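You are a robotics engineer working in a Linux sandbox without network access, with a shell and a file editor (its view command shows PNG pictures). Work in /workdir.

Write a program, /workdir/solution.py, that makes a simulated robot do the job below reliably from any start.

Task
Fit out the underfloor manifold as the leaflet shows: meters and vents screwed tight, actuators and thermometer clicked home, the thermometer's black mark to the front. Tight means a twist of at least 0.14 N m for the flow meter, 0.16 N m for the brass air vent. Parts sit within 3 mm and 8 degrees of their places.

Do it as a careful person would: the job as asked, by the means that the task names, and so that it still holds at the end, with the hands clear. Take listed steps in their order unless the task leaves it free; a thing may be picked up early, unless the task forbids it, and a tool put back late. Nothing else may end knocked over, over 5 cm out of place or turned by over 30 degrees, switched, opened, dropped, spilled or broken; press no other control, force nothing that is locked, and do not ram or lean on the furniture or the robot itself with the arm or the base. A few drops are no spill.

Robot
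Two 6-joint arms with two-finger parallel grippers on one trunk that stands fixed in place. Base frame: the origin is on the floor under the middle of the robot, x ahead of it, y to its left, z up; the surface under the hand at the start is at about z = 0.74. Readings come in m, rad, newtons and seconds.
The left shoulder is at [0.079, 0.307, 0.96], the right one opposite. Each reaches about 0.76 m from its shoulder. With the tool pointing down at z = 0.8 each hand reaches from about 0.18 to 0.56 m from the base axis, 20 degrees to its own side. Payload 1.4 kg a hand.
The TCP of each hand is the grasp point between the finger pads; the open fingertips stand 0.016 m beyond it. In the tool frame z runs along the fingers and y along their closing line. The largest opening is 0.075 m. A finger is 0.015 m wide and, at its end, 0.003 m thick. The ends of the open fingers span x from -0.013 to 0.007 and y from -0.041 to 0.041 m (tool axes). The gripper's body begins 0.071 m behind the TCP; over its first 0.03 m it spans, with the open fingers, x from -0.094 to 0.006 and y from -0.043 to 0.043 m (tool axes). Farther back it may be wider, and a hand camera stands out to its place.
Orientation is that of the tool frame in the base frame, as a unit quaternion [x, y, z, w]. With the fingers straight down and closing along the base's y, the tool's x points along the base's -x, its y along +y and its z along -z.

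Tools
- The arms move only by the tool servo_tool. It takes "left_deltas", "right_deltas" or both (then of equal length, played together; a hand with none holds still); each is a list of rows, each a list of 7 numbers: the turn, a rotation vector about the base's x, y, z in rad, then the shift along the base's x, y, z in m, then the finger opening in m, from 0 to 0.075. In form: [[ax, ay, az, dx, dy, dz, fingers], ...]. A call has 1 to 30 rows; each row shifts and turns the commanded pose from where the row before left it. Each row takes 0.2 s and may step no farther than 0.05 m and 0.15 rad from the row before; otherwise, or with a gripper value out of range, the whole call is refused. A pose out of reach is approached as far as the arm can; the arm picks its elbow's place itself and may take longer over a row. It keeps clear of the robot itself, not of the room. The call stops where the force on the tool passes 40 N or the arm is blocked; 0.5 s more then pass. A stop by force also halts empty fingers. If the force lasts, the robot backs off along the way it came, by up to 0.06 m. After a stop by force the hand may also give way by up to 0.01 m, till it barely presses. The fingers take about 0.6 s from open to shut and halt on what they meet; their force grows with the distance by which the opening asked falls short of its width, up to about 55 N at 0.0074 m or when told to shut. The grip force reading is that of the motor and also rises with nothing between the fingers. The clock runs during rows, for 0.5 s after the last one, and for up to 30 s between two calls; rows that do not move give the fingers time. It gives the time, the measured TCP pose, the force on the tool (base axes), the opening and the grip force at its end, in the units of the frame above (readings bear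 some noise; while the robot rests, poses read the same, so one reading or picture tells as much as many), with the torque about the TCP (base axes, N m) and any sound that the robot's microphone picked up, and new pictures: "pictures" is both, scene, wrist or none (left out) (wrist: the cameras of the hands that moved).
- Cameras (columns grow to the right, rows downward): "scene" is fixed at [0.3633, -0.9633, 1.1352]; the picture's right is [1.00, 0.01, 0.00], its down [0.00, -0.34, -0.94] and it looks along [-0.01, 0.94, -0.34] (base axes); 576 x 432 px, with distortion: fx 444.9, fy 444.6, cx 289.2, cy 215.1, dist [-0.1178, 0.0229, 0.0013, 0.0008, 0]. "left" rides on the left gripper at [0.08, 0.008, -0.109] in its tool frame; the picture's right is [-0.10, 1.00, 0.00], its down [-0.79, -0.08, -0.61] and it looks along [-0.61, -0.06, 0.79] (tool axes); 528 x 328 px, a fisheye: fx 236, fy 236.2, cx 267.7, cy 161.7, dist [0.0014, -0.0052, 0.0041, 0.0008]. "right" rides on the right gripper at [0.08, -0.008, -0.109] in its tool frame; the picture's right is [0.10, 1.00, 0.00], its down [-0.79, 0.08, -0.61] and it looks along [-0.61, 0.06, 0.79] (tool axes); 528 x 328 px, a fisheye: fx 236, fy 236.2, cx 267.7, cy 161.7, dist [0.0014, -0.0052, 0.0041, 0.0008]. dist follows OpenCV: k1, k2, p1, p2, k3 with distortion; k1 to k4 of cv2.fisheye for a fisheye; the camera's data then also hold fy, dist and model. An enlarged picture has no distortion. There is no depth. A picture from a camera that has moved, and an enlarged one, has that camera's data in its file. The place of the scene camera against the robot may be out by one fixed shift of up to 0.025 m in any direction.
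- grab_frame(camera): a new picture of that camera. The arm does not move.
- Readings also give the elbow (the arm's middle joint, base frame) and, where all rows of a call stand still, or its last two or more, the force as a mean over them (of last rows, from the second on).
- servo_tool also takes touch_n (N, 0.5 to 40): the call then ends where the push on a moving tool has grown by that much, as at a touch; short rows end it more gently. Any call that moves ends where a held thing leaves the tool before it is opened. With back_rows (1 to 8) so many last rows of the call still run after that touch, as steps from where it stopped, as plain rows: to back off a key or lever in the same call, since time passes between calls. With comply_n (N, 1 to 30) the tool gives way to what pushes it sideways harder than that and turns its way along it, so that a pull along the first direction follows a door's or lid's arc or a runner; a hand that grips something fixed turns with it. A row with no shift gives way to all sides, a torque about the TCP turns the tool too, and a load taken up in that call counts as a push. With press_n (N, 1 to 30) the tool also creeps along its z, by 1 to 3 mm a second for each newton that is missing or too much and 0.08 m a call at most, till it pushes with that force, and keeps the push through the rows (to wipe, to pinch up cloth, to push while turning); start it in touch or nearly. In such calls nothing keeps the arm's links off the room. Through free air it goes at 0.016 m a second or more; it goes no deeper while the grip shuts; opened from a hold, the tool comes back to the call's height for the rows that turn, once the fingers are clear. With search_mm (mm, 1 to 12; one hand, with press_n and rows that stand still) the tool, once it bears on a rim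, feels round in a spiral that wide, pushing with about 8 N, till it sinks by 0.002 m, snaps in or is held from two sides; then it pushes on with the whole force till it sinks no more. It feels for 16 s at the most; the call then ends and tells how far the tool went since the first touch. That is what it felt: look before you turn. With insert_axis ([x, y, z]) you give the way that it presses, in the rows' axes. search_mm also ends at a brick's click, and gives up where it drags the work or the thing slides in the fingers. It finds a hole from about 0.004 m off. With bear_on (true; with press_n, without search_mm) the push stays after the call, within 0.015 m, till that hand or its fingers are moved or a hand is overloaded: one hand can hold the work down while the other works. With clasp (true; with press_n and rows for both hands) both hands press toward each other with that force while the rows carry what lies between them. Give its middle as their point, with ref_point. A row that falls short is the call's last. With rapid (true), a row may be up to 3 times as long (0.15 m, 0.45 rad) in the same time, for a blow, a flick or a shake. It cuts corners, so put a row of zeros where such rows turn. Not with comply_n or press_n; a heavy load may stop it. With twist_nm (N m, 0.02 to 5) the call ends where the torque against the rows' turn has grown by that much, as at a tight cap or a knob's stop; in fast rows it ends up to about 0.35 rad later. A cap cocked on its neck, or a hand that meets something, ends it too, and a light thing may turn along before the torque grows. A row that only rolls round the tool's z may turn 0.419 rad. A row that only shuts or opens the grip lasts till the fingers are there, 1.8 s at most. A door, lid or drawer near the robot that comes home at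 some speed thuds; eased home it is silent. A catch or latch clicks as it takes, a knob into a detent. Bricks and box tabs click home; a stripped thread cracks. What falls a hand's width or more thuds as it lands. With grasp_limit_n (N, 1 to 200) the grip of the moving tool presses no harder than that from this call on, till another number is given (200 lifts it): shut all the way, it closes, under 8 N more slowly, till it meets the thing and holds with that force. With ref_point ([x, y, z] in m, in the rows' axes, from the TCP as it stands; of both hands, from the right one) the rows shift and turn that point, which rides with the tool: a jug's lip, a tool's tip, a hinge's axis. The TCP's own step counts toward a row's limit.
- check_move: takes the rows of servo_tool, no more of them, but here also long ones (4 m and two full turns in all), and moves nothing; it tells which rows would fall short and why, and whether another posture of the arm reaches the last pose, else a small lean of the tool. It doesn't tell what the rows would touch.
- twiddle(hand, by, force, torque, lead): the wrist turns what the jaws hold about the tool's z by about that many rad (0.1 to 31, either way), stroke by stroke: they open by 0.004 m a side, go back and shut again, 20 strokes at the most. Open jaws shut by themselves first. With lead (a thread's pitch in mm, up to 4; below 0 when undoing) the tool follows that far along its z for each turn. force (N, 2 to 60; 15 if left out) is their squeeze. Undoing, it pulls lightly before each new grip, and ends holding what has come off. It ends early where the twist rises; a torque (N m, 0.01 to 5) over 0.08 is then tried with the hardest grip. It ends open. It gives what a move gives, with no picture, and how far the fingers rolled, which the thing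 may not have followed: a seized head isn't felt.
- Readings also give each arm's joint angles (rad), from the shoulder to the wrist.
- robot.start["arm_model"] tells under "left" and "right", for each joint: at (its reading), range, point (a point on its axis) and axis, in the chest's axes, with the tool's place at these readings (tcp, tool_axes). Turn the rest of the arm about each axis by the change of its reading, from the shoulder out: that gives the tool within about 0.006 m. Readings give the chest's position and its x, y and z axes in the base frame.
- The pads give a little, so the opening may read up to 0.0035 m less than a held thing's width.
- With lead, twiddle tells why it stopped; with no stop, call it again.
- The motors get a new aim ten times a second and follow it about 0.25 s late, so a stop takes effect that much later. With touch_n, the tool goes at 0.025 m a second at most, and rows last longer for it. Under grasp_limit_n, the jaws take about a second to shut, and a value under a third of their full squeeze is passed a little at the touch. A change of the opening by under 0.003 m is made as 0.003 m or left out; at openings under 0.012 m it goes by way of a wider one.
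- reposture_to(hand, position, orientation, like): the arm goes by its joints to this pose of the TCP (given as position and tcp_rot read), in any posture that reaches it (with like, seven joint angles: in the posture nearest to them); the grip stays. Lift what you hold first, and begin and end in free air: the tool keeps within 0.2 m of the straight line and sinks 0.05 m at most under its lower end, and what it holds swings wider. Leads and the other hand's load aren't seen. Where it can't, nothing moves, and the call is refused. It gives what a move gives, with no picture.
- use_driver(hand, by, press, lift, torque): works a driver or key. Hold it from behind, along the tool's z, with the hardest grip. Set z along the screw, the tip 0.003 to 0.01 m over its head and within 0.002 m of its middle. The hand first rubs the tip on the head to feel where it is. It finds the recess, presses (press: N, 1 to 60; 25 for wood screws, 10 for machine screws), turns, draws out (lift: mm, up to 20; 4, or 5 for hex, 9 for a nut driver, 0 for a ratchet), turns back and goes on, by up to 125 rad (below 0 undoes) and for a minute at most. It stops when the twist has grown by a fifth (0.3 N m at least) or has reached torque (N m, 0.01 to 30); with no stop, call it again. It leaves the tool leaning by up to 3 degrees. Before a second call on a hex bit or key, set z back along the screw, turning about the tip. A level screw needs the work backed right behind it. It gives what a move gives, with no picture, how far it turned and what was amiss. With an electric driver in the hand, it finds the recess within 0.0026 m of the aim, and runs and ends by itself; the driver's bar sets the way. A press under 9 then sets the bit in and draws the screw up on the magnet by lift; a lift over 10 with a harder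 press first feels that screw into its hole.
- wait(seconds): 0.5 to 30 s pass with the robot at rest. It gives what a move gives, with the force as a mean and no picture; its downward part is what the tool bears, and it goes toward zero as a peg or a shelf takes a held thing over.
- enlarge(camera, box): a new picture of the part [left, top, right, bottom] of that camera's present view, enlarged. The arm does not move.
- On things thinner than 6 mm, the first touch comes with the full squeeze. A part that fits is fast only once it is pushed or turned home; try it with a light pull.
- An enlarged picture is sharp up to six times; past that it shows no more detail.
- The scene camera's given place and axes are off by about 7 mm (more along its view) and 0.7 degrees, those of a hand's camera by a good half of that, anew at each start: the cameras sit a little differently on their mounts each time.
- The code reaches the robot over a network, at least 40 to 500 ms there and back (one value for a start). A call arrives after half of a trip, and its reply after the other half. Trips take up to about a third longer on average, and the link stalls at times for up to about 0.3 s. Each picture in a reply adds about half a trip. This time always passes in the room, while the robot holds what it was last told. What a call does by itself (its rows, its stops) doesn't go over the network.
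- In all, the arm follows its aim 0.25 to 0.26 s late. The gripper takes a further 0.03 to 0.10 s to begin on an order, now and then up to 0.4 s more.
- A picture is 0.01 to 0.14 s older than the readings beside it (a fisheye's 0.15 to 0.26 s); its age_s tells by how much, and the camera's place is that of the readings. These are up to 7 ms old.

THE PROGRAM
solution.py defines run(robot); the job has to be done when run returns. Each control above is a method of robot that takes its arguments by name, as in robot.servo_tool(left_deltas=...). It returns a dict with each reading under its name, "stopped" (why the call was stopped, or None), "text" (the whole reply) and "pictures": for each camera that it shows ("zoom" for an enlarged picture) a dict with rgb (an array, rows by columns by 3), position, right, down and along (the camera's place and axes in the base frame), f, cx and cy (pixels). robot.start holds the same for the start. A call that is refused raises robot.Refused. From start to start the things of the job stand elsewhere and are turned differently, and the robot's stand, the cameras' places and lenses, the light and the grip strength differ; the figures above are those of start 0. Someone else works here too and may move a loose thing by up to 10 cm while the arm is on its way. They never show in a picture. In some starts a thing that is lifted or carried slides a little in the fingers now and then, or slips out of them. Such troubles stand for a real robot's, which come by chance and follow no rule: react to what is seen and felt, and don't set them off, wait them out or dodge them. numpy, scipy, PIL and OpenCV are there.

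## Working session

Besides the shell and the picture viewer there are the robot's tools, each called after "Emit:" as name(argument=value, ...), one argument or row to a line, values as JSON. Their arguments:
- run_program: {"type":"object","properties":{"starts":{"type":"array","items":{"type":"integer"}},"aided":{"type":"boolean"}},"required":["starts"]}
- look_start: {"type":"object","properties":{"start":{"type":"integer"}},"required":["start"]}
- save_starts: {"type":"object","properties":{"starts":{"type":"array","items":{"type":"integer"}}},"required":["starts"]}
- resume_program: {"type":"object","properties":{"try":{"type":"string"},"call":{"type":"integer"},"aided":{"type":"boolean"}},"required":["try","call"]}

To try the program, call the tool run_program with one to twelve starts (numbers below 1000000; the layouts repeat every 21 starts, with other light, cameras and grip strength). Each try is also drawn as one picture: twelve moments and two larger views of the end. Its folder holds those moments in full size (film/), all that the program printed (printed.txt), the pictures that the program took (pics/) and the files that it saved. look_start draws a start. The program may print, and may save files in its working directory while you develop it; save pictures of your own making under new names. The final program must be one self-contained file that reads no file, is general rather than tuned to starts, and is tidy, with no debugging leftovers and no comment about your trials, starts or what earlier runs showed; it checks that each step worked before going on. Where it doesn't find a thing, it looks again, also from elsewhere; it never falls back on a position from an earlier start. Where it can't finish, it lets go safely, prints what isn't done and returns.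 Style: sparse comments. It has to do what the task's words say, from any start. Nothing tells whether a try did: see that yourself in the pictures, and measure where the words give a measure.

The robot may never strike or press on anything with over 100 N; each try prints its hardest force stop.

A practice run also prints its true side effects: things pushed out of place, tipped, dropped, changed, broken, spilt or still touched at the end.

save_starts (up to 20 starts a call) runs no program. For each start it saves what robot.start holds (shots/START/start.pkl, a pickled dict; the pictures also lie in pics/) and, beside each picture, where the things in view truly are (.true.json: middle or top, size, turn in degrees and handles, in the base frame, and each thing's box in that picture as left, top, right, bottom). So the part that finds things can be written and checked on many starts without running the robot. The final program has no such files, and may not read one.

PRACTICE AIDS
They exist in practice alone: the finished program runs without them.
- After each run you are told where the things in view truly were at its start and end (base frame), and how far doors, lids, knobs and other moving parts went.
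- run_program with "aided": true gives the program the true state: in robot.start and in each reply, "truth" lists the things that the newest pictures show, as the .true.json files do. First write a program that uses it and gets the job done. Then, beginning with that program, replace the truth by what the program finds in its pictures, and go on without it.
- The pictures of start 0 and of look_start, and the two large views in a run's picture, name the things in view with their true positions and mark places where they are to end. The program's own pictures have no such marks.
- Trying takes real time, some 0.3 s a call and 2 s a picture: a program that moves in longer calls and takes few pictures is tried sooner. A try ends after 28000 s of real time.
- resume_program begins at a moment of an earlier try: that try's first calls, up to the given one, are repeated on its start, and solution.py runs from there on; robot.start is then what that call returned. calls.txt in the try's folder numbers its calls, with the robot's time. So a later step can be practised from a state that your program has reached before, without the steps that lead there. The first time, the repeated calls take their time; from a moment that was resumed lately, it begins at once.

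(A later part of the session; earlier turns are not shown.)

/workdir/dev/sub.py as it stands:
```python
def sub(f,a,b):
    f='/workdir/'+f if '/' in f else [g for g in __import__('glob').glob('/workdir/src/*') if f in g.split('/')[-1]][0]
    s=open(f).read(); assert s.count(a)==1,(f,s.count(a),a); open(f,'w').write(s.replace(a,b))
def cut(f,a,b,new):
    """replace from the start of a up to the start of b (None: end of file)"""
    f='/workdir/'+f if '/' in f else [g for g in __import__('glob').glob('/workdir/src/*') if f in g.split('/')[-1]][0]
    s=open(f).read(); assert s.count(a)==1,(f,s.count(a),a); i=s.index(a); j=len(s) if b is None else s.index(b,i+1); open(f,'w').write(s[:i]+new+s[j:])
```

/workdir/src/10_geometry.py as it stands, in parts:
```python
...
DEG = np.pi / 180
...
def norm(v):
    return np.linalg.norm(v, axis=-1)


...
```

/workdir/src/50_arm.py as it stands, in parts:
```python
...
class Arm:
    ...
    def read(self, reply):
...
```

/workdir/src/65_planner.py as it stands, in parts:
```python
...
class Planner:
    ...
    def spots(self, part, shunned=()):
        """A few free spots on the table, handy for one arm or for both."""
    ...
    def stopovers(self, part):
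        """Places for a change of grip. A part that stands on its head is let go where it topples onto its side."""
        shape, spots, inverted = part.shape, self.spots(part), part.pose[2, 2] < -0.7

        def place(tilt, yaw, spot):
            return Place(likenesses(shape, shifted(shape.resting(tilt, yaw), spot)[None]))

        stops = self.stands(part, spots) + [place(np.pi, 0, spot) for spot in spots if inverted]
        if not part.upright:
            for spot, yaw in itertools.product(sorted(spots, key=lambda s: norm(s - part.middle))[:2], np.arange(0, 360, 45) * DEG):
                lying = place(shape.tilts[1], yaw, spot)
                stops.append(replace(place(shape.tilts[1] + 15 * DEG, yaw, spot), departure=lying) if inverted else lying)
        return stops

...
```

```bash
cd /workdir && cat src/45_bench.py src/50_arm.py src/60_worker.py
```

```text
# ---------------------------------------------------------------- what stands on the table

class Bench:
    CELL = 0.005
    CELLS = np.stack(np.meshgrid(np.arange(0.1, 0.9, CELL), span(0.72, CELL), TABLE, indexing="ij"), -1)[:, :, 0]

    def __init__(self):
        self.manifold, self.rack, self.parts = None, None, []
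        self.may_lie = {ACTUATOR, METER, VENT, THERMOMETER}
        self.stand = Body(STAND, np.eye(4))
        self.bare = np.zeros(self.CELLS.shape[:2], bool)
        self.depths = np.zeros(self.bare.shape)

    @property
    def bodies(self):
        return [body for body in (self.manifold, self.rack, self.stand, *self.parts) if body]

    def of(self, shape):
        return [part for part in self.parts if part.shape is shape]

    @property
    def loose(self):
        return [part for part in self.parts if not part.holder]

    def assembly(self, holder):
        """The holder as one body with the parts that sit fast in it, and all other bodies."""
        load = [p for p in self.parts if p.holder is holder and p.shape not in (COLLAR, RING)]
        shape = holder.shape.laden([(p.shape, p.offset[:3, 3]) for p in load])
        return Body(shape, holder.pose), [body for body in self.bodies if body is not holder and body not in load]

    def move(self, holder, where):
        holder.pose = where
        for part in self.parts:
            if part.holder is holder:
                part.pose = where @ part.offset

    def floor(self, points):
        """The points moved up or down onto the table, the manifold's plate or the rack."""
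        points = points * (1, 1, 0) + TABLE * Z
        for body, height in ((self.manifold, 18 * MM), (self.rack, 20 * MM)):
            if body:
                points[body.covers(points), 2] += height
        return points

    def lay(self, part, eye, tilt=None):
        """The pose of a part seen from eye, put to rest along the line of sight."""
        axis, shape = part.pose[:3, 2], part.shape
        tilt = tilt or np.arccos(np.clip(axis[2], -1, 1))
        rest = shape.resting(0 if tilt < 15 * DEG else tilt, heading(axis))
        turned = swung(part.pose, np.cross(axis, rest[:3, 2]), part.middle)
        height = self.floor(part.middle[None])[0, 2] + carry(rest, shape.middle)[2]
        sight = part.middle - eye
        return shifted(turned, sight * (height - part.middle[2]) / sight[2])

    def chart(self, picture):
        """Notes where the picture shows table top. The rest is off the table or taken by unknown things."""
        def depth(mask):
            return cv2.distanceTransform(mask.astype(np.uint8), cv2.DIST_L2, 5) * self.CELL

        cells = self.CELLS
        wood = (picture.at(picture.tint("wood"), picture.project(cells)) > 0) & (norm(cells - picture.eye) < 0.65)
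        self.bare |= depth(depth(wood) < 0.012) < 0.012
        for body in filter(None, (self.manifold, self.rack)):
            self.bare |= body.covers(cells)
        top = depth(depth(~self.bare) < 0.045) > 0.045
        self.depths = depth(top) - depth(~top)

    def inland(self, points):
        """How far the points lie within the known table top."""
        index = np.clip(np.rint((points - self.CELLS[0, 0])[..., :2] / self.CELL), 0, np.array(self.bare.shape) - 1).astype(int)
        return self.depths[index[..., 0], index[..., 1]]

    def trespass(self, poses, cloud):
        """How deep the cloud would be in the unknown things at the back, taken as slopes like the leaflet's."""
        points = carry(poses, cloud[::5])
        heights = TABLE + np.minimum(0.02 - 2 * self.inland(points), 0.3)
        return np.where(points[..., 0] > 0.52, heights - points[..., 2], 0).max(1).clip(0) / 2

    def elbow_room(self, points, ignore=()):
        """The level distance of points on the table from the nearest thing."""
        others = [body for body in self.bodies if body not in ignore]
        return np.min([body.distance(points + 0.012 * Z, 1) for body in others], 0)

    def clearance(self, poses, cloud, ignore=(), within=0.02):
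        """The least distance of the cloud from all things at each of the poses; that from the table counts threefold."""
        if len(poses) > 150:
            return np.concatenate([self.clearance(half, cloud, ignore, within) for half in np.array_split(poses, 2)])
        points = carry(poses, cloud)
        least = np.minimum(within, 3 * (points[..., 2].min(1) - TABLE))
        index, which = np.nonzero(points[..., 2] < TABLE + 0.17 + within)
        x, y, z = lower = points[index, which].T.copy()
        first, last = lower.min(1, initial=9), lower.max(1, initial=-9)
        for body in self.bodies:
            low, high = body.bounds(within)
            if body not in ignore and (low < last).all() and (high > first).all():
                near = (z < high[2]) & (x > low[0]) & (x < high[0]) & (y > low[1]) & (y < high[1])
                if near.any():
                    np.minimum.at(least, index[near], body.distance(np.c_[x[near], y[near], z[near]], within))
        return least


# ---------------------------------------------------------------- one arm

class Trouble(Exception):
    """A step did not go as planned."""


class Arm:
    """Moves and looks in true coordinates, as far as the calibration knows them."""

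    LASH = np.array([0.0006, 0, 0, 0, 0.0013, 0.0012])
    WIDE, GAP_SCALE = 0.075, 1.043

    def __init__(self, robot, name, calibration):
        self.robot, self.name, self.calibration = robot, name, calibration
        self.side = 1 if name == "left" else -1
        self.base = np.array([0.06, 0.3 * self.side, 0.96])
        self.lash, self.q, self.opening = np.zeros(6), None, self.WIDE
        self.held, self.grip, self.clicks = None, None, 0
        self.read(robot.start)
        self.aim = self.reading
        self.lens = robot.start["pictures"][name]
        self.mount = inv(self.reading) @ camera_pose(self.lens)
        self.cast = colour_cast(self.lens, self.reading, self.gap)

    def call(self, name, **arguments):
        try:
            reply = getattr(self.robot, name)(**arguments)
        except self.robot.Refused as refusal:
            raise Trouble(f"the robot refused: {refusal}")
        self.clicks += bool(re.search("heard:.*(snap|click)", reply["text"]))
        return reply

    def read(self, reply):
        angles = reply[self.name + "_joint angles"]
        q = np.array([-self.side * angles[0], angles[1], angles[3], angles[4],
                      self.side * (angles[5] - np.pi / 2), -self.side * angles[6]])
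        if self.q is not None:
            change = np.where(np.abs(q - self.q) > 0.0015, q - self.q, 0)
            self.lash = np.clip(self.lash - change, -self.LASH, self.LASH)
            self.calibration.forget_play(self.name, change)
        self.q, self.reply = q, reply
        self.reading = pose(reply[self.name + "_position"], forward(self.base, q)[0][:3, :3])
        self.gap = reply[self.name + "_finger_gap"] * self.GAP_SCALE
        mean = self.name + "_mean force"
        self.force = np.array(reply[mean if mean in reply["text"] else self.name + "_contact_force"])
        self.torque = np.array(reply[self.name + "_torque"])
        self.locate()

    def locate(self):
        self.tool = self.calibration.error(self) @ self.reading
        if self.held:
            self.held.pose = self.tool @ self.grip

    @property
    def camera(self):
        return self.tool @ self.calibration.mount(self)

    def as_read(self, targets):
        return forward(self.base, self.calibration.joints(self, targets)[0])[0]

    def room(self, targets):
        return self.calibration.joints(self, targets)[1]

    def aloft(self, T, height, spare=4 * MM):
        """The nearest pose in reach that is over T at this height or more, leaning out and drawn in as needed."""
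        out = unit((T[:3, 3] - self.base) * (1, 1, 0))
        lean, pull = grid(np.linspace(0, 1.1, 20) ** 2, np.linspace(0, 0.55, 16) ** 2).T
        poses = pose([*T[:2, 3], max(height, T[2, 3])] - np.outer(pull, out), about(np.cross(out, Z), lean) @ T[:3, :3])
        return poses[np.argmin(lean + 8 * pull + 10 * (self.room(poses) < spare))]

    def sweep(self, corners):
        """Poses along the way through the corners that is straight for the joints, slower toward its ends."""
        q = inverse(self.base, np.array(corners))[0]
        poses = forward(self.base, np.vstack([np.linspace(a, b, 60) for a, b in zip(q, q[1:])]))[0]
        turns = norm(unrot(poses[1:, :3, :3] @ poses[:-1, :3, :3].swapaxes(1, 2)))
        rows = np.cumsum(np.maximum(norm(np.diff(poses[:, :3, 3], axis=0)) / 0.036, turns / 0.13))
        count = int(rows[-1]) + 2
        speeds = np.minimum(1, 0.5 * np.minimum(np.arange(1, count + 1), np.arange(count, 0, -1)))
        return poses[1:][np.searchsorted(rows, np.cumsum(speeds) / speeds.sum() * rows[-1] - 1e-9)]

    def send(self, rows, **options):
        for first in range(0, len(rows), 30):
            chunk = [[*map(float, row), float(self.opening)] for row in rows[first:first + 30]]
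            self.read(self.call("servo_tool", **{self.name + "_deltas": chunk}, **options))
            for row in chunk:
                self.aim = nudged(self.aim, np.array(row[:6]))
            halted = self.reply["stopped"] or "out of reach" in self.reply["text"]
            if halted:
                self.aim = self.reading
                if self.held:
                    self.read(self.call("wait", seconds=1))
            if self.held and self.gap < 5 * MM:
                raise Trouble(f"the {self.held.shape.name} slipped out of the fingers")
            if halted:
                return False
        return True

    def follow(self, targets, rest=0, **options):
        rows, aim = [], self.aim
        for target in self.as_read(np.array(targets)):
            for step in line(aim, target, 0.048, 0.148):
                rows.append(twist_between(aim, step))
                aim = step
        return self.send(rows + [np.zeros(6)] * rest, **options)

    @property
    def goal(self):
        return self.calibration.error(self) @ self.aim

    def move(self, target, step=0.02, **options):
        return self.follow(line(self.goal, target, step), **options)

    def feel(self, target, step, lead=6 * MM, way=-Z, until=lambda: False):
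        """Goes along `way` to the target in even steps, steering by where the tool or the foot of its load really is.

        It gives up where the command has run ahead of the tool by `lead`, and returns the distance that is left.
        """
        point = self.grip[:3, 3] if self.held else PINCH
        for _ in range(50):
            off, turn = carry(target, point) - carry(self.tool, point), twist_between(self.tool, target)[:3]
            left = off @ way
            if left < 0.15 * step or (self.aim - self.reading)[:3, 3] @ way > lead or until():
                break
            turn *= 0.6 * max(0, 1 - 0.7 * DEG / (norm(turn) + 1e-9))
            shift = 0.6 * (off - left * way) + way * min(left + 0.1 * step, step) - np.cross(turn, self.tool[:3, :3] @ point)
            if not self.send([np.r_[turn, shift] / 2] * 2):
                break
        return (carry(target, point) - carry(self.tool, point)) @ way

    def set_gap(self, opening, **options):
        self.opening = float(np.clip(opening, 0, self.WIDE))
        self.send([np.zeros(6)] * 2, **options)

    def grasp(self, width, force):
        opening = self.opening
        self.set_gap(0, grasp_limit_n=force)
        if abs(self.gap - width) > 3.5 * MM:
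            self.set_gap(opening)
            raise Trouble("the fingers did not close on the part as expected")

    def hold(self, part):
        """Notes the part as held, squared up between the fingers."""
        grip = inv(self.tool) @ part.pose
        endwise = abs(grip[1, 2]) > 0.7
        grip = swung(grip, np.cross(grip[:3, 2], unit(grip[:3, 2] * (Y if endwise else 1 - Y))), PINCH)
        if part.shape in (COLLAR, RING) and grip[:3, 2] @ attitude(0, 25 * DEG)[2] < 0:
            grip = grip @ swung(np.eye(4), np.pi * X, part.shape.middle)
        if not endwise and part.shape is not THERMOMETER:
            grip[:3, 0], grip[:3, 1] = np.cross(Y, grip[:3, 2]), Y
        self.held, self.grip, part.holder = part, shifted(grip, -Y * carry(grip, part.shape.middle)), self
        self.locate()

    def release(self, play=8 * MM):
        if self.held:
            self.held.holder, self.held = None, None
        self.set_gap((self.gap + play) / self.GAP_SCALE)

    def relax(self):
        """Takes the command back to where the tool is, so that it no longer presses."""
        self.send([twist_between(self.aim, self.reading) / 3] * 3)

    def rise(self, height):
        """Lifts the tool to this height, leaning no more than its reach requires."""
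        start = self.goal
        if start[2, 3] < height:
            self.follow([self.aloft(start, z, 2 * MM) for z in np.linspace(start[2, 3], height, int((height - start[2, 3]) / 0.012) + 2)[1:]])

    @property
    def cloud(self):
        hand = hand_cloud(max(self.gap, self.opening * self.GAP_SCALE))
        return np.r_[hand, carry(self.grip, self.held.shape.edges[::3, :3])] if self.held else hand

    @property
    def berth(self):
        turned = about(Z, self.side * 60 * DEG)
        return pose(self.base + turned @ (0.3, 0, 0.07), turned @ attitude(0, 15 * DEG))

    def lookouts(self):
        swing, out, up, lean, turn = grid(np.arange(-70, 50, 19) * DEG * self.side, np.arange(0.22, 0.6, 0.08), (0.03, 0.13),
                                          np.arange(0, 50, 15) * DEG, span(50, 50) * DEG).T
        poses = pose(self.base + np.c_[out * np.cos(swing), out * np.sin(swing), up], attitude(swing + turn, lean))
        return poses[(self.room(poses) > 0.012) & (poses[:, 0, 3] > 0.24)]

    def picture(self, take, masked=True):
        """Pictures are older than their readings, so one taken while the arm still creeps is taken again."""
        for _ in range(3):
            data, before = take(), self.reading
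            self.reading = camera_pose(data) @ inv(self.mount)
            creep = twist_between(before, self.reading)
            if norm(creep[3:]) < 0.25 * MM and norm(creep[:3]) < 0.1 * DEG:
                break
        self.calibration.forget_play(self.name, np.full(6, 0.02))
        self.locate()
        picture = Picture(data, self.camera, self.cast)
        if masked:
            picture.mask_hand(self.tool, self.gap, 0.6 * MM + 2 * self.calibration.finger_doubt(self))
        return picture

    def restate(self, picture):
        picture.camera, picture.jaws = self.camera, (inv(self.tool), picture.jaws[1])

    def look(self):
        return self.picture(lambda: self.call("grab_frame", camera=self.name)["pictures"][self.name])

    def zoom(self, point, radius, masked=True):
        """An enlarged picture of a ball round the point."""
        whole = Picture(self.lens, self.camera)
        half = np.clip(whole.f[0] * radius / norm(point - whole.eye), 36, 120)
        pixel = np.clip(whole.project(point), half, whole.size - half)
        box = [int(v) for v in (*(pixel - half), *(pixel + half))]
        return self.picture(lambda: self.call("enlarge", camera=self.name, box=box)["pictures"]["zoom"], masked)


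# ---------------------------------------------------------------- getting about and keeping track of things

class Worker:
    def __init__(self, robot):
        self.calibration, self.bench = Calibration(), Bench()
        self.arms = [Arm(robot, name, self.calibration) for name in ("right", "left")]
        self.active, self.disoriented = self.arms[1], False

    def travel(self, arm, target):
        """Goes to the target over everything in the way; the other arm first makes room."""
        if arm is not self.active:
            self.park(self.arms[arm is self.arms[0]])
            self.active = arm
        self.cross(arm, target)

    def park(self, arm):
        if norm(arm.tool[:3, 3] - arm.berth[:3, 3]) > 0.04:
            self.cross(arm, arm.berth)

    def cross(self, arm, target):
        start, ways, heights = arm.goal, [], TABLE + np.array([0, 0.11, 0.15, 0.19, 0.22, 0.25, 0.28])
        above = [[arm.aloft(end, height) for height in np.unique(heights.clip(end[2, 3]))] for end in (start, target)]
        for corners in sorted(itertools.product(*above), key=lambda pair: pair[0][2, 3] + pair[1][2, 3]):
            path = arm.sweep([start, *corners, target])
            clear = self.bench.clearance(np.r_[[start], path], arm.cloud, [arm.held], 0.03)
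            between = np.minimum(norm(path[:, :3, 3] - start[:3, 3]), norm(path[:, :3, 3] - target[:3, 3]))
            lack = (np.minimum(0.025, min(clear[0], clear[-1]) - MM + 0.15 * between) - clear[1:]).max()
            ways.append((lack, path))
            if lack <= 0:
                break
        if not arm.follow(min(ways, key=lambda way: way[0])[1], rest=2):
            raise Trouble(f"the {arm.name} arm was held up on its way")
        arm.aim = nudged(arm.aim, 0.3 * twist_between(arm.aim, arm.reading))

    def see_fingers(self, arm):
        picture, sensitivity = arm.zoom(arm.tool[:3, 3], 0.055, masked=False), self.calibration.finger_sensitivity
        result = search(Body(fingertip_shape(arm.gap), arm.tool), [picture], [], self.calibration.spread(sensitivity(arm), factor=1.3))
        if result.score > 0.55:
            self.calibration.learn(arm, result, lambda: arm.tool, sensitivity)

    def track(self, arm, picture):
        """Corrects the arm's calibration and the manifold's place by a picture of the manifold."""
        calibration, (whole, others) = self.calibration, self.bench.assembly(self.bench.manifold)
        result = search(whole, [picture], others, calibration.spread(calibration.manifold_sensitivity(arm), factor=1.5))
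        if result.score < 0.39 or result.count < 80:
            return False
        calibration.learn(arm, result, lambda: calibration.manifold, calibration.manifold_sensitivity)
        self.bench.move(self.bench.manifold, calibration.manifold)
        arm.restate(picture)
        return True

    def orient(self, arm):
        self.disoriented = not self.track(arm, arm.look())
        if self.disoriented:
            raise Trouble("the manifold is not where it was")

    def observe(self, arm, body, picture):
        """Corrects the place of a body that rests on something, and with it the arm's calibration."""
        calibration, others = self.calibration, [b for b in self.bench.bodies if b is not body and b.holder is not body]
        round_ = body.upright and body.shape in NEEDED and body.shape is not THERMOMETER
        freedom = leeway([0.3 if body.upright else 1.5] * 2 + [0 if round_ else 5], (6, 6, 0.8))

        def sensitivity(arm):
            return calibration.sensitivity(arm, body.pose[:3, 3])

        result = search(body, [picture], others, calibration.spread(sensitivity(arm), freedom, 1.5))
        colour = tint_scores(Body(body.shape, result.pose), picture, others, result.pose, 1)
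        if result.score < np.interp(colour, (0, 0.5, 0.9), (0.6, 0.42, 0.34)) or result.count < 25:
            return False
        self.bench.move(body, calibration.learn(arm, result, lambda: body.pose, sensitivity, freedom))
        arm.restate(picture)
        return True

    def views(self, arm, points, count):
        """Pictures from one place after another, each showing the most of the points that were seen least."""
        poses, sample = arm.lookouts(), Picture(arm.lens, arm.mount)
        poses = poses[self.bench.trespass(poses, arm.cloud) == 0]
        sample.mask_hand(np.eye(4), arm.WIDE, 5 * MM)
        local = carry(inv(poses), points)
        pixels = sample.project(local)
        shown = (sample.at(sample.blind, pixels) == 0) * np.interp(pixels[..., 1], (10, 30, 130, 200), (0, 1, 1, 0.2))
        shown /= 1 + (norm(local - sample.eye) / 0.45) ** 5
        if self.bench.manifold:
            block = Body(BARS, self.bench.manifold.pose)
            shown *= [~block.hides(points, eye, 0) | block.covers(points) for eye in carry(poses, sample.eye)]
        wanted, joints = np.ones(len(points)), inverse(arm.base, poses)[0]
        for _ in range(count):
            best = np.argmax(shown @ wanted / (1 + 0.1 * norm(joints - arm.q)))
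            if not arm.held:
                arm.opening = arm.WIDE
            self.travel(arm, poses[best])
            if not arm.held and self.calibration.finger_doubt(arm) > MM:
                self.see_fingers(arm)
            yield arm.look()
            wanted *= 1 - 0.9 * shown[best] / (shown[best].max() + 1e-9)
            shown[norm(joints - joints[best]) < 0.6] = 0

    def nearest_arm(self, point):
        return min(self.arms, key=lambda arm: norm(arm.base - point))

    def find_manifold(self, arm):
        centre = self.bench.manifold.middle if self.bench.manifold else np.array([0.5, 0.03, 0.8])
        sightings = 0
        for picture in self.views(arm, centre + grid(span(0.12, 0.03), span(0.21, 0.03), [0]), 8):
            if not (self.bench.manifold and self.track(arm, picture)):
                result = hunt(MANIFOLD, picture, [], expanses(MANIFOLD, picture))
                if result.score < 0.41 or result.colour < 0.7:
                    continue
                self.calibration.move_manifold(result.pose, 0.02, 0.05)
                self.bench.manifold = self.bench.manifold or Body(MANIFOLD, result.pose)
                self.bench.move(self.bench.manifold, self.calibration.manifold)
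                sightings = 0
                if not self.track(arm, picture):
                    continue
            sightings += 1
            if sightings == 2:
                self.disoriented = False
                return self.take_stock(arm, picture)
        raise Trouble("the manifold is not to be seen")

    def see_rack(self, arm, picture):
        bench = self.bench
        load = [(p.shape, p.offset[:3, 3]) for p in bench.parts if p.holder is bench.rack] if bench.rack else RACK_HOLES
        rack = bench.rack or Body(RACK, None)
        rack.shape, before = RACK.laden(load), rack.pose
        seen = bench.rack and self.observe(arm, rack, picture)
        if not seen:
            result = hunt(rack.shape, picture, [bench.manifold], expanses(RACK, picture))
            rack.pose = pose((*result.pose[:2, 3], TABLE), about(Z, heading(result.pose[:3, 0])))
            seen = result.score > 0.42 and result.colour > 0.65 and self.observe(arm, rack, picture)
        rack.shape, rack.pose = RACK, rack.pose if seen else before
        if seen and not bench.rack:
            bench.rack = rack
            for shape, offset in load:
                bench.parts.append(Body(shape, rack.pose @ pose(offset)))
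                bench.parts[-1].attach(rack)
        return seen

    def take_stock(self, arm, picture, within=1.0):
        """Forgets parts that are no longer where they were, and looks closely at anything that may be a part."""
        bench, present = self.bench, []
        bench.chart(picture)
        for part in bench.loose:
            others = [body for body in bench.bodies if body is not part]
            if norm(part.middle - picture.eye) < 0.33 and picture.sees(part.middle + circle(0.02, 8), others).all():
                around = shifted(part.pose, grid(span(0.024, 0.004), span(0.024, 0.004), [0]))
                if tint_scores(part, picture, others, around, 1).max() < 0.5:
                    bench.parts.remove(part)
                elif norm(part.middle - arm.tool[:3, 3]) > 0.16 or self.observe(arm, part, picture):
                    present.append(part)
        spots = bench.floor(bench.CELLS[(bench.depths > -0.02) & (norm(bench.CELLS - arm.tool[:3, 3]) < within)])
        spots = spots[np.min([norm(spots - each.base) for each in self.arms], 0) < 0.79]
        for shape in NEEDED if bench.rack else (COLLAR, ACTUATOR, RING):
            inland = spots if shape is COLLAR else spots[bench.inland(spots) > 0.015]
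            for spot in suspects(shape, picture, bench.bodies, inland)[:6]:
                wanted = self.missing([shape]) or any(p.shape is shape and p not in present
                                                      and norm(p.middle - spot) < 0.13 for p in bench.loose)
                if wanted and picture.sees(spot[None] + Z * shape.radius, bench.bodies)[0]:
                    self.identify(arm, shape, spot, present)

    def identify(self, arm, shape, spot, present):
        bench, picture = self.bench, arm.zoom(spot + Z * shape.radius, 0.06)
        rivals = sorted((p for p in bench.loose if p.shape is shape and p not in present), key=lambda p: norm(p.middle - spot))
        others = [body for body in bench.bodies if body not in rivals]
        spots = spot + grid(span(0.03, 0.003), span(0.03, 0.003), [0])
        result = hunt(shape, picture, others, spots, shape.tilts if shape in bench.may_lie else [0])
        holes = [carry(bench.rack.pose, offset) for kind, offset in RACK_HOLES if kind is shape]
        lodged = [hunt(shape, picture, others, hole[None]) for hole in holes if norm(hole - spot) < 0.04]
        best = max([result, *lodged], key=lambda each: each.score + 0.5 * each.colour)
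        part = Body(shape, best.pose)
        taken = any(body.distance(part.middle[None], 1) < 4 * MM for body in others if body is not bench.rack)
        if taken or best.score < (0.42 if part.upright else 0.49) or best.colour < 0.7 or best.count < 30:
            return
        if rivals and (len(bench.of(shape)) >= NEEDED[shape] or norm(rivals[0].middle - part.middle) < 0.04):
            bench.parts.remove(rivals[0])
            if norm(rivals[0].middle - part.middle) < 0.02:
                part, rivals[0].pose = rivals[0], part.pose
        if best is result:
            part.pose = bench.lay(part, picture.eye)
        else:
            part.pose = pose(min(holes, key=lambda hole: norm(hole - part.middle)), about(Z, heading(part.pose[:3, 0])))
            part.attach(bench.rack)
        bench.parts.append(part)
        present.append(part)

    def missing(self, shapes=NEEDED):
        return [shape for shape in shapes if sum(part.mishaps < 3 for part in self.bench.of(shape)) < NEEDED[shape]]

    def scan(self, arm, points, count, shapes=NEEDED):
        for picture in self.views(arm, points, count):
            self.track(arm, picture)
            if not self.bench.rack:
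                self.see_rack(arm, picture)
            self.take_stock(arm, picture)
            if not self.missing(shapes):
                return

    @staticmethod
    def half(arm):
        return grid(np.arange(0.22, 0.78, 0.04), np.arange(-0.1, 0.6, 0.04) * arm.side, [TABLE + 0.01])

    def survey(self, count, shapes=NEEDED):
        for arm in self.arms:
            if self.missing(shapes):
                self.scan(arm, self.half(arm), count, shapes)
```

```bash
cd /workdir && cat src/35_finding.py dev/cases.py dev/e7.py
```

```text
# ---------------------------------------------------------------- finding things by colour and outline

SPINS = pose(R=about(Z, np.arange(24) * 15 * DEG))


def workspace(step):
    return grid(np.arange(0.17, 0.82, step), span(0.68, step), [TABLE])


def colour_cast(data, tool, gap):
    """Gains that give the table top its usual colour."""
    picture = Picture(data, camera_pose(data))
    picture.mask_hand(tool, gap, 8 * MM)
    points = grid(np.arange(0.32, 0.7, 0.01), span(0.5, 0.01), [TABLE])
    colours = picture.at(picture.rgb, picture.project(points[picture.sees(points)])) + 1.0
    if len(colours) < 50:
        return np.ones(3)
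    return np.exp(np.clip((0.16, 0, -0.22) - np.median(np.log(colours / colours[:, 1:2]), 0), -0.15, 0.15))


def tint_scores(body, picture, others, poses, grow):
    """The share of the body's surface that has its proper colour, at each of the poses."""
    points = carry(body.pose, body.shape.skin)
    facing = ~np.any([b.hides(points, picture.eye, -0.4 * MM) for b in (body, *others)], 0)
    pixels, tints = picture.project(carry(poses, body.shape.skin[facing])), body.shape.tints[facing]
    free = picture.at(picture.blind, pixels) == 0
    hits = sum((picture.at(picture.tint(t, grow), pixels[..., tints == t, :]) * free[..., tints == t]).sum(-1) for t in set(tints))
    return hits / np.maximum(free.sum(-1), 0.6 * len(tints) + 1)


def suspects(shape, picture, others, spots):
    """Those of the spots where the picture shows a patch of the shape's colour and size that no known body explains."""
    def share(tint, points):
        pixels = picture.project(spots[:, None] + points)
        return picture.at(picture.tint(tint), pixels).sum(1) / np.maximum((picture.at(picture.blind, pixels) == 0).sum(1), 11)

    up, core, halo = Z * shape.radius, circle(0.7 * shape.radius, 16), circle(2.4 * shape.radius, 16)
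    spots = spots[(norm(spots - picture.eye) < 0.62) & (picture.at(picture.tint(shape.tint, 8), picture.project(spots + up)) > 0)]
    inside, outside = share(shape.tint, up + core), share(shape.tint, up + halo)
    if shape.tint == "white":
        inside += share("blue", up + core)
    order = np.argsort(outside - inside)
    spots = spots[order[((inside > 0.7) & (outside < 0.35) & (share("wood", up + halo) + share("brown", up + halo) > 0.3))[order]]]
    for other in others:
        spots = spots[~other.hides(spots + up, picture.eye, 3 * MM)]
    found = []
    while len(spots):
        found.append(spots[0])
        spots = spots[norm(spots - spots[0]) > 2.2 * shape.radius]
    return found


def expanses(shape, picture):
    """The spots round which the picture shows most of a large shape's colour."""
    spots, around = workspace(0.015), np.r_[circle(0.3 * shape.size, 8), circle(0.6 * shape.size, 8)] + 0.02 * Z
    return spots[np.argsort(-picture.at(picture.tint(shape.tint, 2), picture.project(spots[:, None] + around)).mean(1))[:500]]


def hunt(shape, picture, others, spots, tilts=(0,)):
    """The best fit of the shape resting at or near one of the spots, with its colours counted into the score."""
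    blur, trials, sight = 4 if picture.fisheye is not None else 6, [], unit(spots.mean(0) - picture.eye)
    for tilt in tilts:
        turns = 48 if shape.size > 0.1 else 18 if 0 < tilt < np.pi else 1
        for yaw in np.arange(turns) * 2 * np.pi / turns:
            poses = shifted(shape.resting(tilt, yaw), spots)
            colour = tint_scores(Body(shape, poses.mean(0)), picture, (), poses, 2)
            best = np.argsort(-colour)[:40]
            scores = colour[best] + match_scores(Body(shape, poses[best[0]]), picture, others, poses[best], blur)
            edge_on = shape in (THERMOMETER, RING) and abs(poses[0, :3, 2] @ sight) < 0.35
            trials.append((scores.max() + 0.1 * (turns == 1) - edge_on, poses[best[scores.argmax()]]))
    results = []
    for _, where in sorted(trials, key=lambda trial: -trial[0])[:3]:
        body = Body(shape, where)
        if shape is THERMOMETER:
            body.pose = where @ SPINS[np.argmax(tint_scores(body, picture, others, where @ SPINS, 5))]
        depth = np.r_[0, 0, 0, 0.03 * (body.middle - picture.eye)]
        spread = np.c_[leeway((2.5, 2.5, 5), [3 + 25 * shape.size] * 3), depth]
        result = search(body, [picture], others, spread, starts=1, count=600)
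        result.colour = tint_scores(Body(shape, result.pose), picture, others, result.pose, 1)
        results.append(result)
    return max(results, key=lambda result: result.score + 0.5 * result.colour)
exec(open('/workdir/dev/off.py').read())
SH={s.name:s for s in NEEDED}
def solve(F,part,goal,verbose=False):
    P=F.planner;how=''
    for _ in range(3):
        if verbose and not how and np.isinf(P.ease(part)) and not P.nudge(part)[0]:
            sh=F.way_round(part);print('   way',mm(sh,0),len(F.obstacles(sh)[0]));F.bench.move(F.bench.manifold,shifted(F.bench.manifold.pose,sh))
        arm,tools=P.rake(part);k='r'
        if not arm: (arm,tools),k=P.shove(part),'s'
        if not arm: break
        d=(carry(tools[-1],TIP)-carry(tools[0],TIP))*(1,1,0);how+=k;part.pose=shifted(part.pose,d-unit(d)*.014)
        low=F.bench.lay(part,part.middle+Z)
        if low[2,3]<part.pose[2,3]-.01: part.pose=low
        if verbose: print('  ',k,arm.name,mm(d,0),_tl(arm,tools[0]))
    try: arm,onward,places=P.route(part,[goal])
    except Trouble: return how+'X'
    c,t,w=P.options(arm,part,P.source(part));b=np.argmin(c+onward)
    if verbose: print('   grip',_tl(arm,t[b]),'w',mm(w[b]),'cost %.1f+%.1f'%(c[b],onward[b]))
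    return how+'.'
def case(rng,shape,kind):
    F=world(int(rng.integers(20)));b=F.bench;b.move(b.manifold,shifted(b.manifold.pose,F.handy_shift()));M=b.manifold.pose
    i=rng.choice([i for i,s in enumerate(F.seats) if s.shape is shape]);b.parts=[p for p in b.parts if p.holder]
    for s in F.seats[:i+1]:
        if b.of(s.shape) and b.of(s.shape)[0].holder is b.rack: b.parts.remove(b.of(s.shape)[0])
        if s is not F.seats[i]: b.parts.append(Body(s.shape,M@pose(s.home)));b.parts[-1].attach(b.manifold)
    for _ in range(4000):
        tilt=shape.tilts[1] if shape in(METER,VENT) else 0 if shape is RING else rng.choice(shape.tilts[:2])
        body=b.rack if kind in('rack','onrack') else b.manifold
        p=carry(body.pose,(body.shape.high+.1)*rng.uniform(-1,1,3));f=b.floor(p[None])[0]
        part=Body(shape,shifted(shape.resting(tilt,rng.uniform(0,7)),f));on=f[2]>TABLE+.01
        c=b.clearance(shifted(part.pose,6*MM*Z)[None],shape.edges[:,:3],[],.2)[0]
        rear=carry(inv(M),p)[1]>.1
        if c>0 and f[0]>.26 and {'plate':not on and c<.004,'rack':not on and c<.004,'onrack':on,'onplate':on and abs(carry(inv(M),p)[1])>.04,'behind':rear and c>.01}[kind]: break
    b.parts.append(part);return F,part,F.place(F.seats[i],part)
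def state(o):
    F=world(0);b=F.bench;b.manifold.pose=o['M'];b.rack.pose=o['R'];b.depths=o['depths'];b.parts=[]
    for n,T,h in o['parts']:
        b.parts.append(Body(SH[n],T))
        if h: b.parts[-1].attach(b.manifold if h=='M' else b.rack)
    return F,b.parts[o['i']],Place(*o['goal'])
if __name__=='__main__':
  DBG['log']='/dev/null'
  if sys.argv[1]=='st':
    for f in sorted(glob.glob('/tmp/st_%s*.pkl'%sys.argv[2])):
        for o in pickle.load(open(f,'rb')):
            F,p,g=state(o);t=time.time();print(f[8:-4],o['call'],_pt(p));print('  =>',solve(F,p,g,True),'%.0fs'%(time.time()-t))
  else:
   for kind in sys.argv[2:]:
    for shape in NEEDED:
        rng=np.random.default_rng(1);t=time.time();out=[]
        for _ in range(int(sys.argv[1])):
            F,p,g=case(rng,shape,kind);at=carry(inv(F.bench.manifold.pose),p.middle);r=solve(F,p,g);out.append(r+('%d,%d'%(at[0]*100,at[1]*100) if 'X' in r else ''))
        print(kind,shape.name.split()[-1],' '.join(out),'%.0fs'%(time.time()-t),flush=True)
_rng=np.random.default_rng(START);_dropped=[];_due=[False];DROP=dict(p=1.0)
_take=Handler.take
def _take2(s,arm,part,*a):
    _take(s,arm,part,*a);seat=next((x for x in s.seats if not x.done),None)
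    _due[0]=DROP.get('seat') is not None and DROP['seat'] not in _dropped
Handler.take=_take2
_send=Arm.send
def _send2(arm,rows,**k):
    if _due[0] and arm.held and len(rows)>6:
        _due[0]=False;_dropped.append(DROP['seat']);n=int(_rng.integers(1,min(16,int(.8*len(rows)))));name=arm.held.shape.name
        R=[[*map(float,r),0. if i<n else min(.075,arm.gap+.01)] for i,r in enumerate(rows[:n+2])]
        arm.read(arm.call('servo_tool',**{arm.name+'_deltas':R}));arm.aim=arm.reading
        dlog('* DROP',name,'row',n,'of',len(rows),'at',mm(arm.held.middle,0));arm.call('wait',seconds=2)
        r=arm.call('grab_frame',camera='scene');P=arm.held.middle*(1,1,0)+Z*.78
        dlog('* TRUTH',[mm(t['centre'],0) for t in r.get('truth',[]) if name.split()[-1] in t['name'] and t['centre'][2]<.825]);scene(arm.robot,P,.15)
        return _send(arm,[np.zeros(6)]*4)
    return _send(arm,rows,**k)
Arm.send=_send2
print=lambda *a,**k: k and __import__('builtins').print(*a,**k)
def _work(F):
    if all(F.persist(step) for step in (F.look_round,F.draw_near,F.gather)):
        for i,seat in enumerate(F.seats):
            if seat.shape is COLLAR and not F.seats[i-6].done or seat.shape is ACTUATOR and not F.seats[i-4].done: continue
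            DROP['seat']=seat
            if not F.persist(F.fit_out,seat): dlog('* FAILED',i,seat.shape.name);DROP['seat']=None;F.persist(F.unload)
    __import__('builtins').print('failed',[i for i,s in enumerate(F.seats) if not s.done])
Fitter.work=_work;Fitter.ATTEMPTS=7
_wrap(Planner, 'shove', after=lambda r, s, p: r[0] and '* shove %s %s %s' % (_pt(p), _tl(r[0], r[1][0]), mm(r[1][-1,:3,3]-r[1][0,:3,3], 0)))
```

```bash
cd /workdir && python - <<'E'
exec(open('dev/sub.py').read())
sub('65_','itertools.product(sorted(spots, key=lambda s: norm(s - part.middle))[:2], np.arange(0, 360, 45) * DEG)','itertools.product(spots[:2] + spots[4:], np.arange(0, 360, 45) * DEG)')
E
ls /tmp/st_* 2>/dev/null; timeout 550 python dev/cases.py st 021; ls runs/021_start16 runs/021_start16/dbg | head -40; grep -n "THERMOMETER\s*=" -A14 src/20_shapes.py
```

```text
/tmp/st_018_start1.pkl
/tmp/st_018_start3.pkl
/tmp/st_021_start16.pkl
/tmp/st_021_start17.pkl
021_start16 1481 thermometer(L90 az0)@[725.0, 183.0, 760.0]
  => X 10s
021_start17 566 meter(L98 az-68)@[572.0, 174.0, 751.0]
   grip l [566.0, 188.0, 761.0] az -68 lean 7 room 9 w 23.5 cost 4.7+6.1
  => . 6s
021_start17 600 meter(L95 az-117)@[667.0, 80.0, 751.0]
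   s left [-57.0, -139.0, 0.0] l [677.0, 131.0, 766.0] az 72 lean -19 room 12
   grip r [617.0, -40.0, 758.0] az 63 lean 43 room 24 w 23.5 cost 1.3+8.8
  => s. 9s
021_start17 967 vent(L90 az-57)@[624.0, 74.0, 755.0]
   grip l [626.0, 71.0, 761.0] az -57 lean 38 room 17 w 29.9 cost 0.6+5.3
  => . 5s
021_start17 2060 actuator@[437.0, 79.0, 784.0]
   way [0.0, -120.0, 0.0] 0
   grip r [432.0, 77.0, 800.0] az 15 lean 45 room 111 w 40.0 cost 9.5+4.3
  => . 83s
runs/021_start16:
calls.txt
dbg
dev.txt
film
film.png
log.pkl
pics
printed.txt
solution.py

runs/021_start16/dbg:
0001.jpg
0002.jpg
0003.jpg
0004.jpg
0005.jpg
0006.jpg
0007.jpg
0008.jpg
0009.jpg
0010.jpg
0011.jpg
0012.jpg
0013.jpg
0014.jpg
0015.jpg
0016.jpg
0017.jpg
0018.jpg
0019.jpg
0020.jpg
0021.jpg
0022.jpg
0023.jpg
0024.jpg
0025.jpg
0026.jpg
0027.jpg
0028.jpg
```

```bash
cd /workdir && grep -n -i "thermo" runs/021_start16/dev.txt | cut -c1-200 | head -60
```

```text
1727:[1432]    fit#418 thermometer s=0.74 n=275 u=0 d=[0.3, 0.3, -0.7] [-0.1, 0.0, 0.2]
1729:[1432] * take thermometer@[464.0, 508.0, 761.0] l [463.0, 506.0, 782.0] az 57 lean 8 room 67
1741:[1443]    fit#419 thermometer s=0.75 n=275 u=1 d=[0.1, 0.7, -0.2] [-0.2, -0.3, -0.1]
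1744:[1443] * insert thermometer l [476.0, 208.0, 880.0] az 47 lean 7 room 45
1745:[1444] * DROP thermometer row 1 of 14 at [493.0, 434.0, 832.0]
1748:[1448] * TROUBLE the thermometer slipped out of the fingers
1754:[1455]    hunt#422 thermometer s=0.33 c=1.00 n=122 at [744.0, 79.0, 779.0] tilt 179
1755:[1456]    hunt#423 thermometer s=0.30 c=1.00 n=144 at [746.0, 219.0, 772.0] tilt 179
1756:[1457]    hunt#424 thermometer s=0.20 c=1.00 n=134 at [820.0, 218.0, 760.0] tilt 90
1759:[1461]    hunt#426 thermometer s=0.20 c=1.00 n=145 at [743.0, 230.0, 773.0] tilt 179
1763:[1466]    hunt#429 thermometer s=0.25 c=1.00 n=141 at [739.0, 194.0, 776.0] tilt 179
1769:[1473]    hunt#433 thermometer s=0.23 c=0.81 n=148 at [745.0, -153.0, 778.0] tilt 179
1770:[1474]    hunt#434 thermometer s=0.18 c=1.00 n=124 at [219.0, 66.0, 761.0] tilt 89
1771:[1475]    hunt#435 thermometer s=0.26 c=0.88 n=145 at [748.0, -17.0, 775.0] tilt 179
1772:[1476]    hunt#436 thermometer s=0.30 c=0.71 n=148 at [731.0, -72.0, 762.0] tilt 89
1773:[1477]    hunt#437 thermometer s=0.23 c=1.00 n=141 at [485.0, -563.0, 756.0] tilt 90
1776:[1481]    hunt#439 thermometer s=0.50 c=0.88 n=110 at [708.0, 182.0, 761.0] tilt 90
1777:[1481]   stock - + thermometer(L90 az0)@[725.0, 183.0, 760.0]
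1778:[1481] * TROUBLE there is no way to get at the thermometer
1780:[1482] * TROUBLE there is no way to get at the thermometer
1783:[1484] * TROUBLE there is no way to get at the thermometer
1788:[1490]    hunt#441 thermometer s=0.20 c=0.75 n=155 at [751.0, -161.0, 739.0] tilt 50
1789:[1491]    hunt#442 thermometer s=0.31 c=1.00 n=137 at [704.0, 34.0, 763.0] tilt 91
1790:[1492]    hunt#443 thermometer s=0.24 c=1.00 n=143 at [709.0, -29.0, 758.0] tilt 89
1791:[1493]    hunt#444 thermometer s=0.31 c=1.00 n=128 at [722.0, 81.0, 755.0] tilt 92
1792:[1494]    hunt#445 thermometer s=0.25 c=1.00 n=139 at [703.0, -33.0, 763.0] tilt 90
1795:[1498]    hunt#447 thermometer s=0.12 c=1.00 n=143 at [234.0, -167.0, 771.0] tilt 180
1796:[1499]    hunt#448 thermometer s=0.14 c=1.00 n=147 at [763.0, -192.0, 757.0] tilt 90
1797:[1500]    hunt#449 thermometer s=0.31 c=0.62 n=144 at [703.0, -148.0, 768.0] tilt 90
1801:[1505]    hunt#452 thermometer s=0.23 c=1.00 n=142 at [754.0, -179.0, 759.0] tilt 89
1802:[1506]    hunt#453 thermometer s=0.21 c=0.14 n=120 at [601.0, -260.0, 750.0] tilt 91
1803:[1507]    hunt#454 thermometer s=0.11 c=1.00 n=151 at [256.0, -134.0, 760.0] tilt 90
1804:[1508]    hunt#455 thermometer s=0.32 c=0.71 n=147 at [733.0, -135.0, 761.0] tilt 91
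1807:[1512]    hunt#457 thermometer s=0.15 c=1.00 n=145 at [760.0, -181.0, 756.0] tilt 90
1808:[1513]    hunt#458 thermometer s=0.13 c=1.00 n=143 at [234.0, -164.0, 770.0] tilt 180
1809:[1514]    hunt#459 thermometer s=0.30 c=0.65 n=144 at [714.0, -149.0, 758.0] tilt 89
1812:[1518]    hunt#461 thermometer s=0.27 c=1.00 n=119 at [225.0, 154.0, 765.0] tilt 90
1815:[1522]    hunt#463 thermometer s=0.31 c=1.00 n=137 at [742.0, 86.0, 777.0] tilt 180
1816:[1523]    hunt#464 thermometer s=0.15 c=1.00 n=149 at [756.0, -191.0, 761.0] tilt 90
1817:[1524]    hunt#465 thermometer s=0.26 c=0.76 n=146 at [731.0, -118.0, 760.0] tilt 90
1818:[1525]    hunt#466 thermometer s=0.15 c=1.00 n=148 at [758.0, -190.0, 760.0] tilt 90
1821:[1529]    hunt#468 thermometer s=0.28 c=1.00 n=135 at [710.0, 72.0, 764.0] tilt 90
1822:[1530]    hunt#469 thermometer s=0.32 c=1.00 n=134 at [746.0, 91.0, 774.0] tilt 179
1823:[1531]    hunt#470 thermometer s=0.15 c=1.00 n=145 at [745.0, -181.0, 758.0] tilt 90
1824:[1532]    hunt#471 thermometer s=0.48 c=0.94 n=109 at [711.0, 188.0, 759.0] tilt 91
1827:[1536]    hunt#473 thermometer s=0.21 c=1.00 n=142 at [721.0, 100.0, 762.0] tilt 90
1828:[1537]    hunt#474 thermometer s=0.29 c=1.00 n=143 at [702.0, 30.0, 766.0] tilt 90
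1829:[1538]    hunt#475 thermometer s=0.26 c=1.00 n=141 at [712.0, -27.0, 757.0] tilt 92
1830:[1539]    hunt#476 thermometer s=0.38 c=0.71 n=122 at [706.0, -140.0, 764.0] tilt 90
1831:[1540]    hunt#477 thermometer s=0.29 c=1.00 n=142 at [707.0, 183.0, 756.0] tilt 90
1836:[1547]    hunt#480 thermometer s=0.25 c=1.00 n=139 at [712.0, 63.0, 762.0] tilt 90
1837:[1548]    hunt#481 thermometer s=0.26 c=0.94 n=140 at [724.0, 190.0, 759.0] tilt 90
1838:[1549]    hunt#482 thermometer s=0.28 c=1.00 n=145 at [707.0, 35.0, 762.0] tilt 90
1839:[1550]    hunt#483 thermometer s=0.14 c=1.00 n=151 at [751.0, -184.0, 762.0] tilt 90
1840:[1551]    hunt#484 thermometer s=0.24 c=1.00 n=142 at [806.0, 166.0, 775.0] tilt 180
1848:[1560]    hunt#491 thermometer s=0.23 c=0.75 n=133 at [352.0, -389.0, 776.0] tilt 179
1849:[1561]    hunt#492 thermometer s=0.30 c=0.00 n=98 at [334.0, -322.0, 769.0] tilt 180
1850:[1562]    hunt#493 thermometer s=0.34 c=1.00 n=72 at [416.0, -430.0, 760.0] tilt 90
1851:[1563]    hunt#494 thermometer s=0.16 c=1.00 n=145 at [440.0, -569.0, 771.0] tilt 180
1857:[1569]    hunt#497 thermometer s=0.25 c=1.00 n=121 at [228.0, -109.0, 774.0] tilt 180
```

```bash
cd /workdir && sed -n 1744,1770p runs/021_start16/dev.txt | cut -c1-200; ls runs/021_start16/pics | wc -l; ls runs/021_start16/pics | head -5; ls runs/021_start16/pics | grep -E "^14(4[5-9]|[56][0-9])"; ls runs/021_start16/dbg | grep -v "^[0-9]" | head -30; grep -n "THERMOMETER" -A10 src/20_shapes.py | head -50
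```

```text
[1443] * insert thermometer l [476.0, 208.0, 880.0] az 47 lean 7 room 45
[1444] * DROP thermometer row 1 of 14 at [493.0, 434.0, 832.0]
[1446] * TRUTH [[457.0, 498.0, 775.0]]
[1447]    scene#420
[1448] * TROUBLE the thermometer slipped out of the fingers
[1449]       send 2 lag [-0.4, 0.3, 1.6] [-0.1, 0.2, 0.2] F [1.64, 0.4, -0.44] T [-0.03, -0.01, -0.03] gap 13.6/0N
[1450]       send 3 lag [-0.1, 0.8, 0.8] [-0.0, 0.1, 0.1] F [2.9, -0.2, -0.8] T [0.0, -0.03, 0.01] gap 13.6/0N
[1451]       send 6 lag [1.5, 1.4, 2.1] [0.2, -0.5, -0.0] F [-0.4, -0.6, -0.7] T [-0.02, -0.04, -0.04] gap 13.6/0N
[1452]       send 7 lag [-1.8, 0.4, 1.2] [-0.3, 0.6, 0.2] F [1.27, 0.05, 0.54] T [-0.02, 0.02, -0.02] gap 78.2/0N
[1454]    fit#421 manifold s=0.00 n=0 u=0 d=[0.0, 0.0, 0.0] [0.0, 0.0, 0.0]
[1455]    hunt#422 thermometer s=0.33 c=1.00 n=122 at [744.0, 79.0, 779.0] tilt 179
[1456]    hunt#423 thermometer s=0.30 c=1.00 n=144 at [746.0, 219.0, 772.0] tilt 179
[1457]    hunt#424 thermometer s=0.20 c=1.00 n=134 at [820.0, 218.0, 760.0] tilt 90
[1458]       send 15 lag [-1.5, 1.8, 3.0] [-0.0, 0.2, 1.3] F [-0.37, -0.56, -0.47] T [0.0, 0.02, 0.05] gap 78.2/0N
[1460]    fit#425 manifold s=0.56 n=438 u=0 d=[1.6, 0.8, -0.1] [0.1, -0.1, 0.1]
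[1461]    hunt#426 thermometer s=0.20 c=1.00 n=145 at [743.0, 230.0, 773.0] tilt 179
[1462]       send 10 lag [-1.1, 0.4, 2.2] [-0.2, 0.2, -0.4] F [1.31, 0.68, 0.69] T [0.0, 0.05, -0.02] gap 78.2/0N
[1464]    fit#427 manifold s=0.58 n=197 u=0 d=[-1.0, 0.1, -0.9] [0.0, 0.1, -0.0]
[1465]    hunt#428 locking collar s=0.35 c=0.77 n=44 at [483.0, 43.0, 772.0] tilt 90
[1466]    hunt#429 thermometer s=0.25 c=1.00 n=141 at [739.0, 194.0, 776.0] tilt 179
[1467]       send 9 lag [0.2, 1.1, 1.3] [0.6, -0.5, -0.0] F [-1.0, -0.99, -1.13] T [0.04, -0.02, -0.02] gap 78.2/0N
[1468]       send 14 lag [-2.9, 2.0, -1.7] [0.1, 0.2, 0.1] F [1.23, 0.52, 0.55] T [0.03, 0.03, 0.01] gap 78.1/0N
[1470]    fit#430 manifold s=0.59 n=521 u=0 d=[-0.0, -1.2, -0.8] [-0.1, 0.0, 0.0]
[1471]    hunt#431 locking collar s=0.46 c=0.90 n=52 at [498.0, 21.0, 772.0] tilt 91
[1472]    hunt#432 actuator s=0.13 c=0.85 n=178 at [491.0, -548.0, 764.0] tilt 93
[1473]    hunt#433 thermometer s=0.23 c=0.81 n=148 at [745.0, -153.0, 778.0] tilt 179
[1474]    hunt#434 thermometer s=0.18 c=1.00 n=124 at [219.0, 66.0, 761.0] tilt 89
2752
000_left.json
000_left.png
000_right.json
000_right.png
000_scene.json
1447_right.json
1447_right.png
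1448_right.json
1448_right.png
1449_zoom.json
1449_zoom.png
1453_right.json
1453_right.png
1454_right.json
1454_right.png
1455_zoom.json
1455_zoom.png
1457_right.json
1457_right.png
1458_right.json
1458_right.png
1459_zoom.json
1459_zoom.png
1463_right.json
1463_right.png
1464_right.json
1464_right.png
1465_zoom.json
1465_zoom.png
1469_right.json
1469_right.png
240:METER, VENT, THERMOMETER, ACTUATOR = meter_shape(), vent_shape(), thermometer_shape(), actuator_shape()
241-COLLAR = sleeve_shape("locking collar", "red", 13.15, 8.4, 18)
242-RING = sleeve_shape("adapter ring", "grey", 17.46, 11.1, 15)
243:RACK_HOLES = list(zip([METER] * 4 + [VENT] * 2 + [THERMOMETER], MM * np.array(
244-    [(-55, -75, 14), (-55, -15, 14), (0, -75, 14), (0, -15, 14), (58, -70, 14), (58, 0, 14), (-20, 65, 4)])))
245:NEEDED = {COLLAR: 4, ACTUATOR: 4, RING: 4, VENT: 2, METER: 4, THERMOMETER: 1}
246-
247-# Sections of a finger along the tool's z: its back edge and its thickness.
248-FINGER = np.array([(16, -7, 3.2), (9, -14, 4.5), (2, -21, 5.8), (-6, -30, 7.3), (-14, -38, 10), (-23, -48, 14),
249-                   (-33, -61, 20), (-44, -100, 31), (-58, -100, 33)])
250-
251-
252-def sheet(a, b, c, d, step):
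253-    """Points over the four-cornered patch between the lines ab and cd."""
254-    a, b, c, d = np.array([a, b, c, d], float)
255-    rows = int(max(norm(c - a), norm(d - b)) / step) + 2
--
313:        return self.shape is THERMOMETER and self.upright
314-
315-    def covers(self, points, margin=0):
316-        return (np.abs(carry(inv(self.pose), points)[..., :2]) < self.shape.high[:2] + margin).all(-1)
317-
318-    def bounds(self, margin):
319-        half = np.abs(self.pose[:3, :3]) @ (self.shape.high - self.shape.middle) + margin
320-        return self.middle - half, self.middle + half
321-
322-    def hides(self, points, eye, grow):
323-        to_middle, rays = self.middle - eye, unit(points - eye)
```

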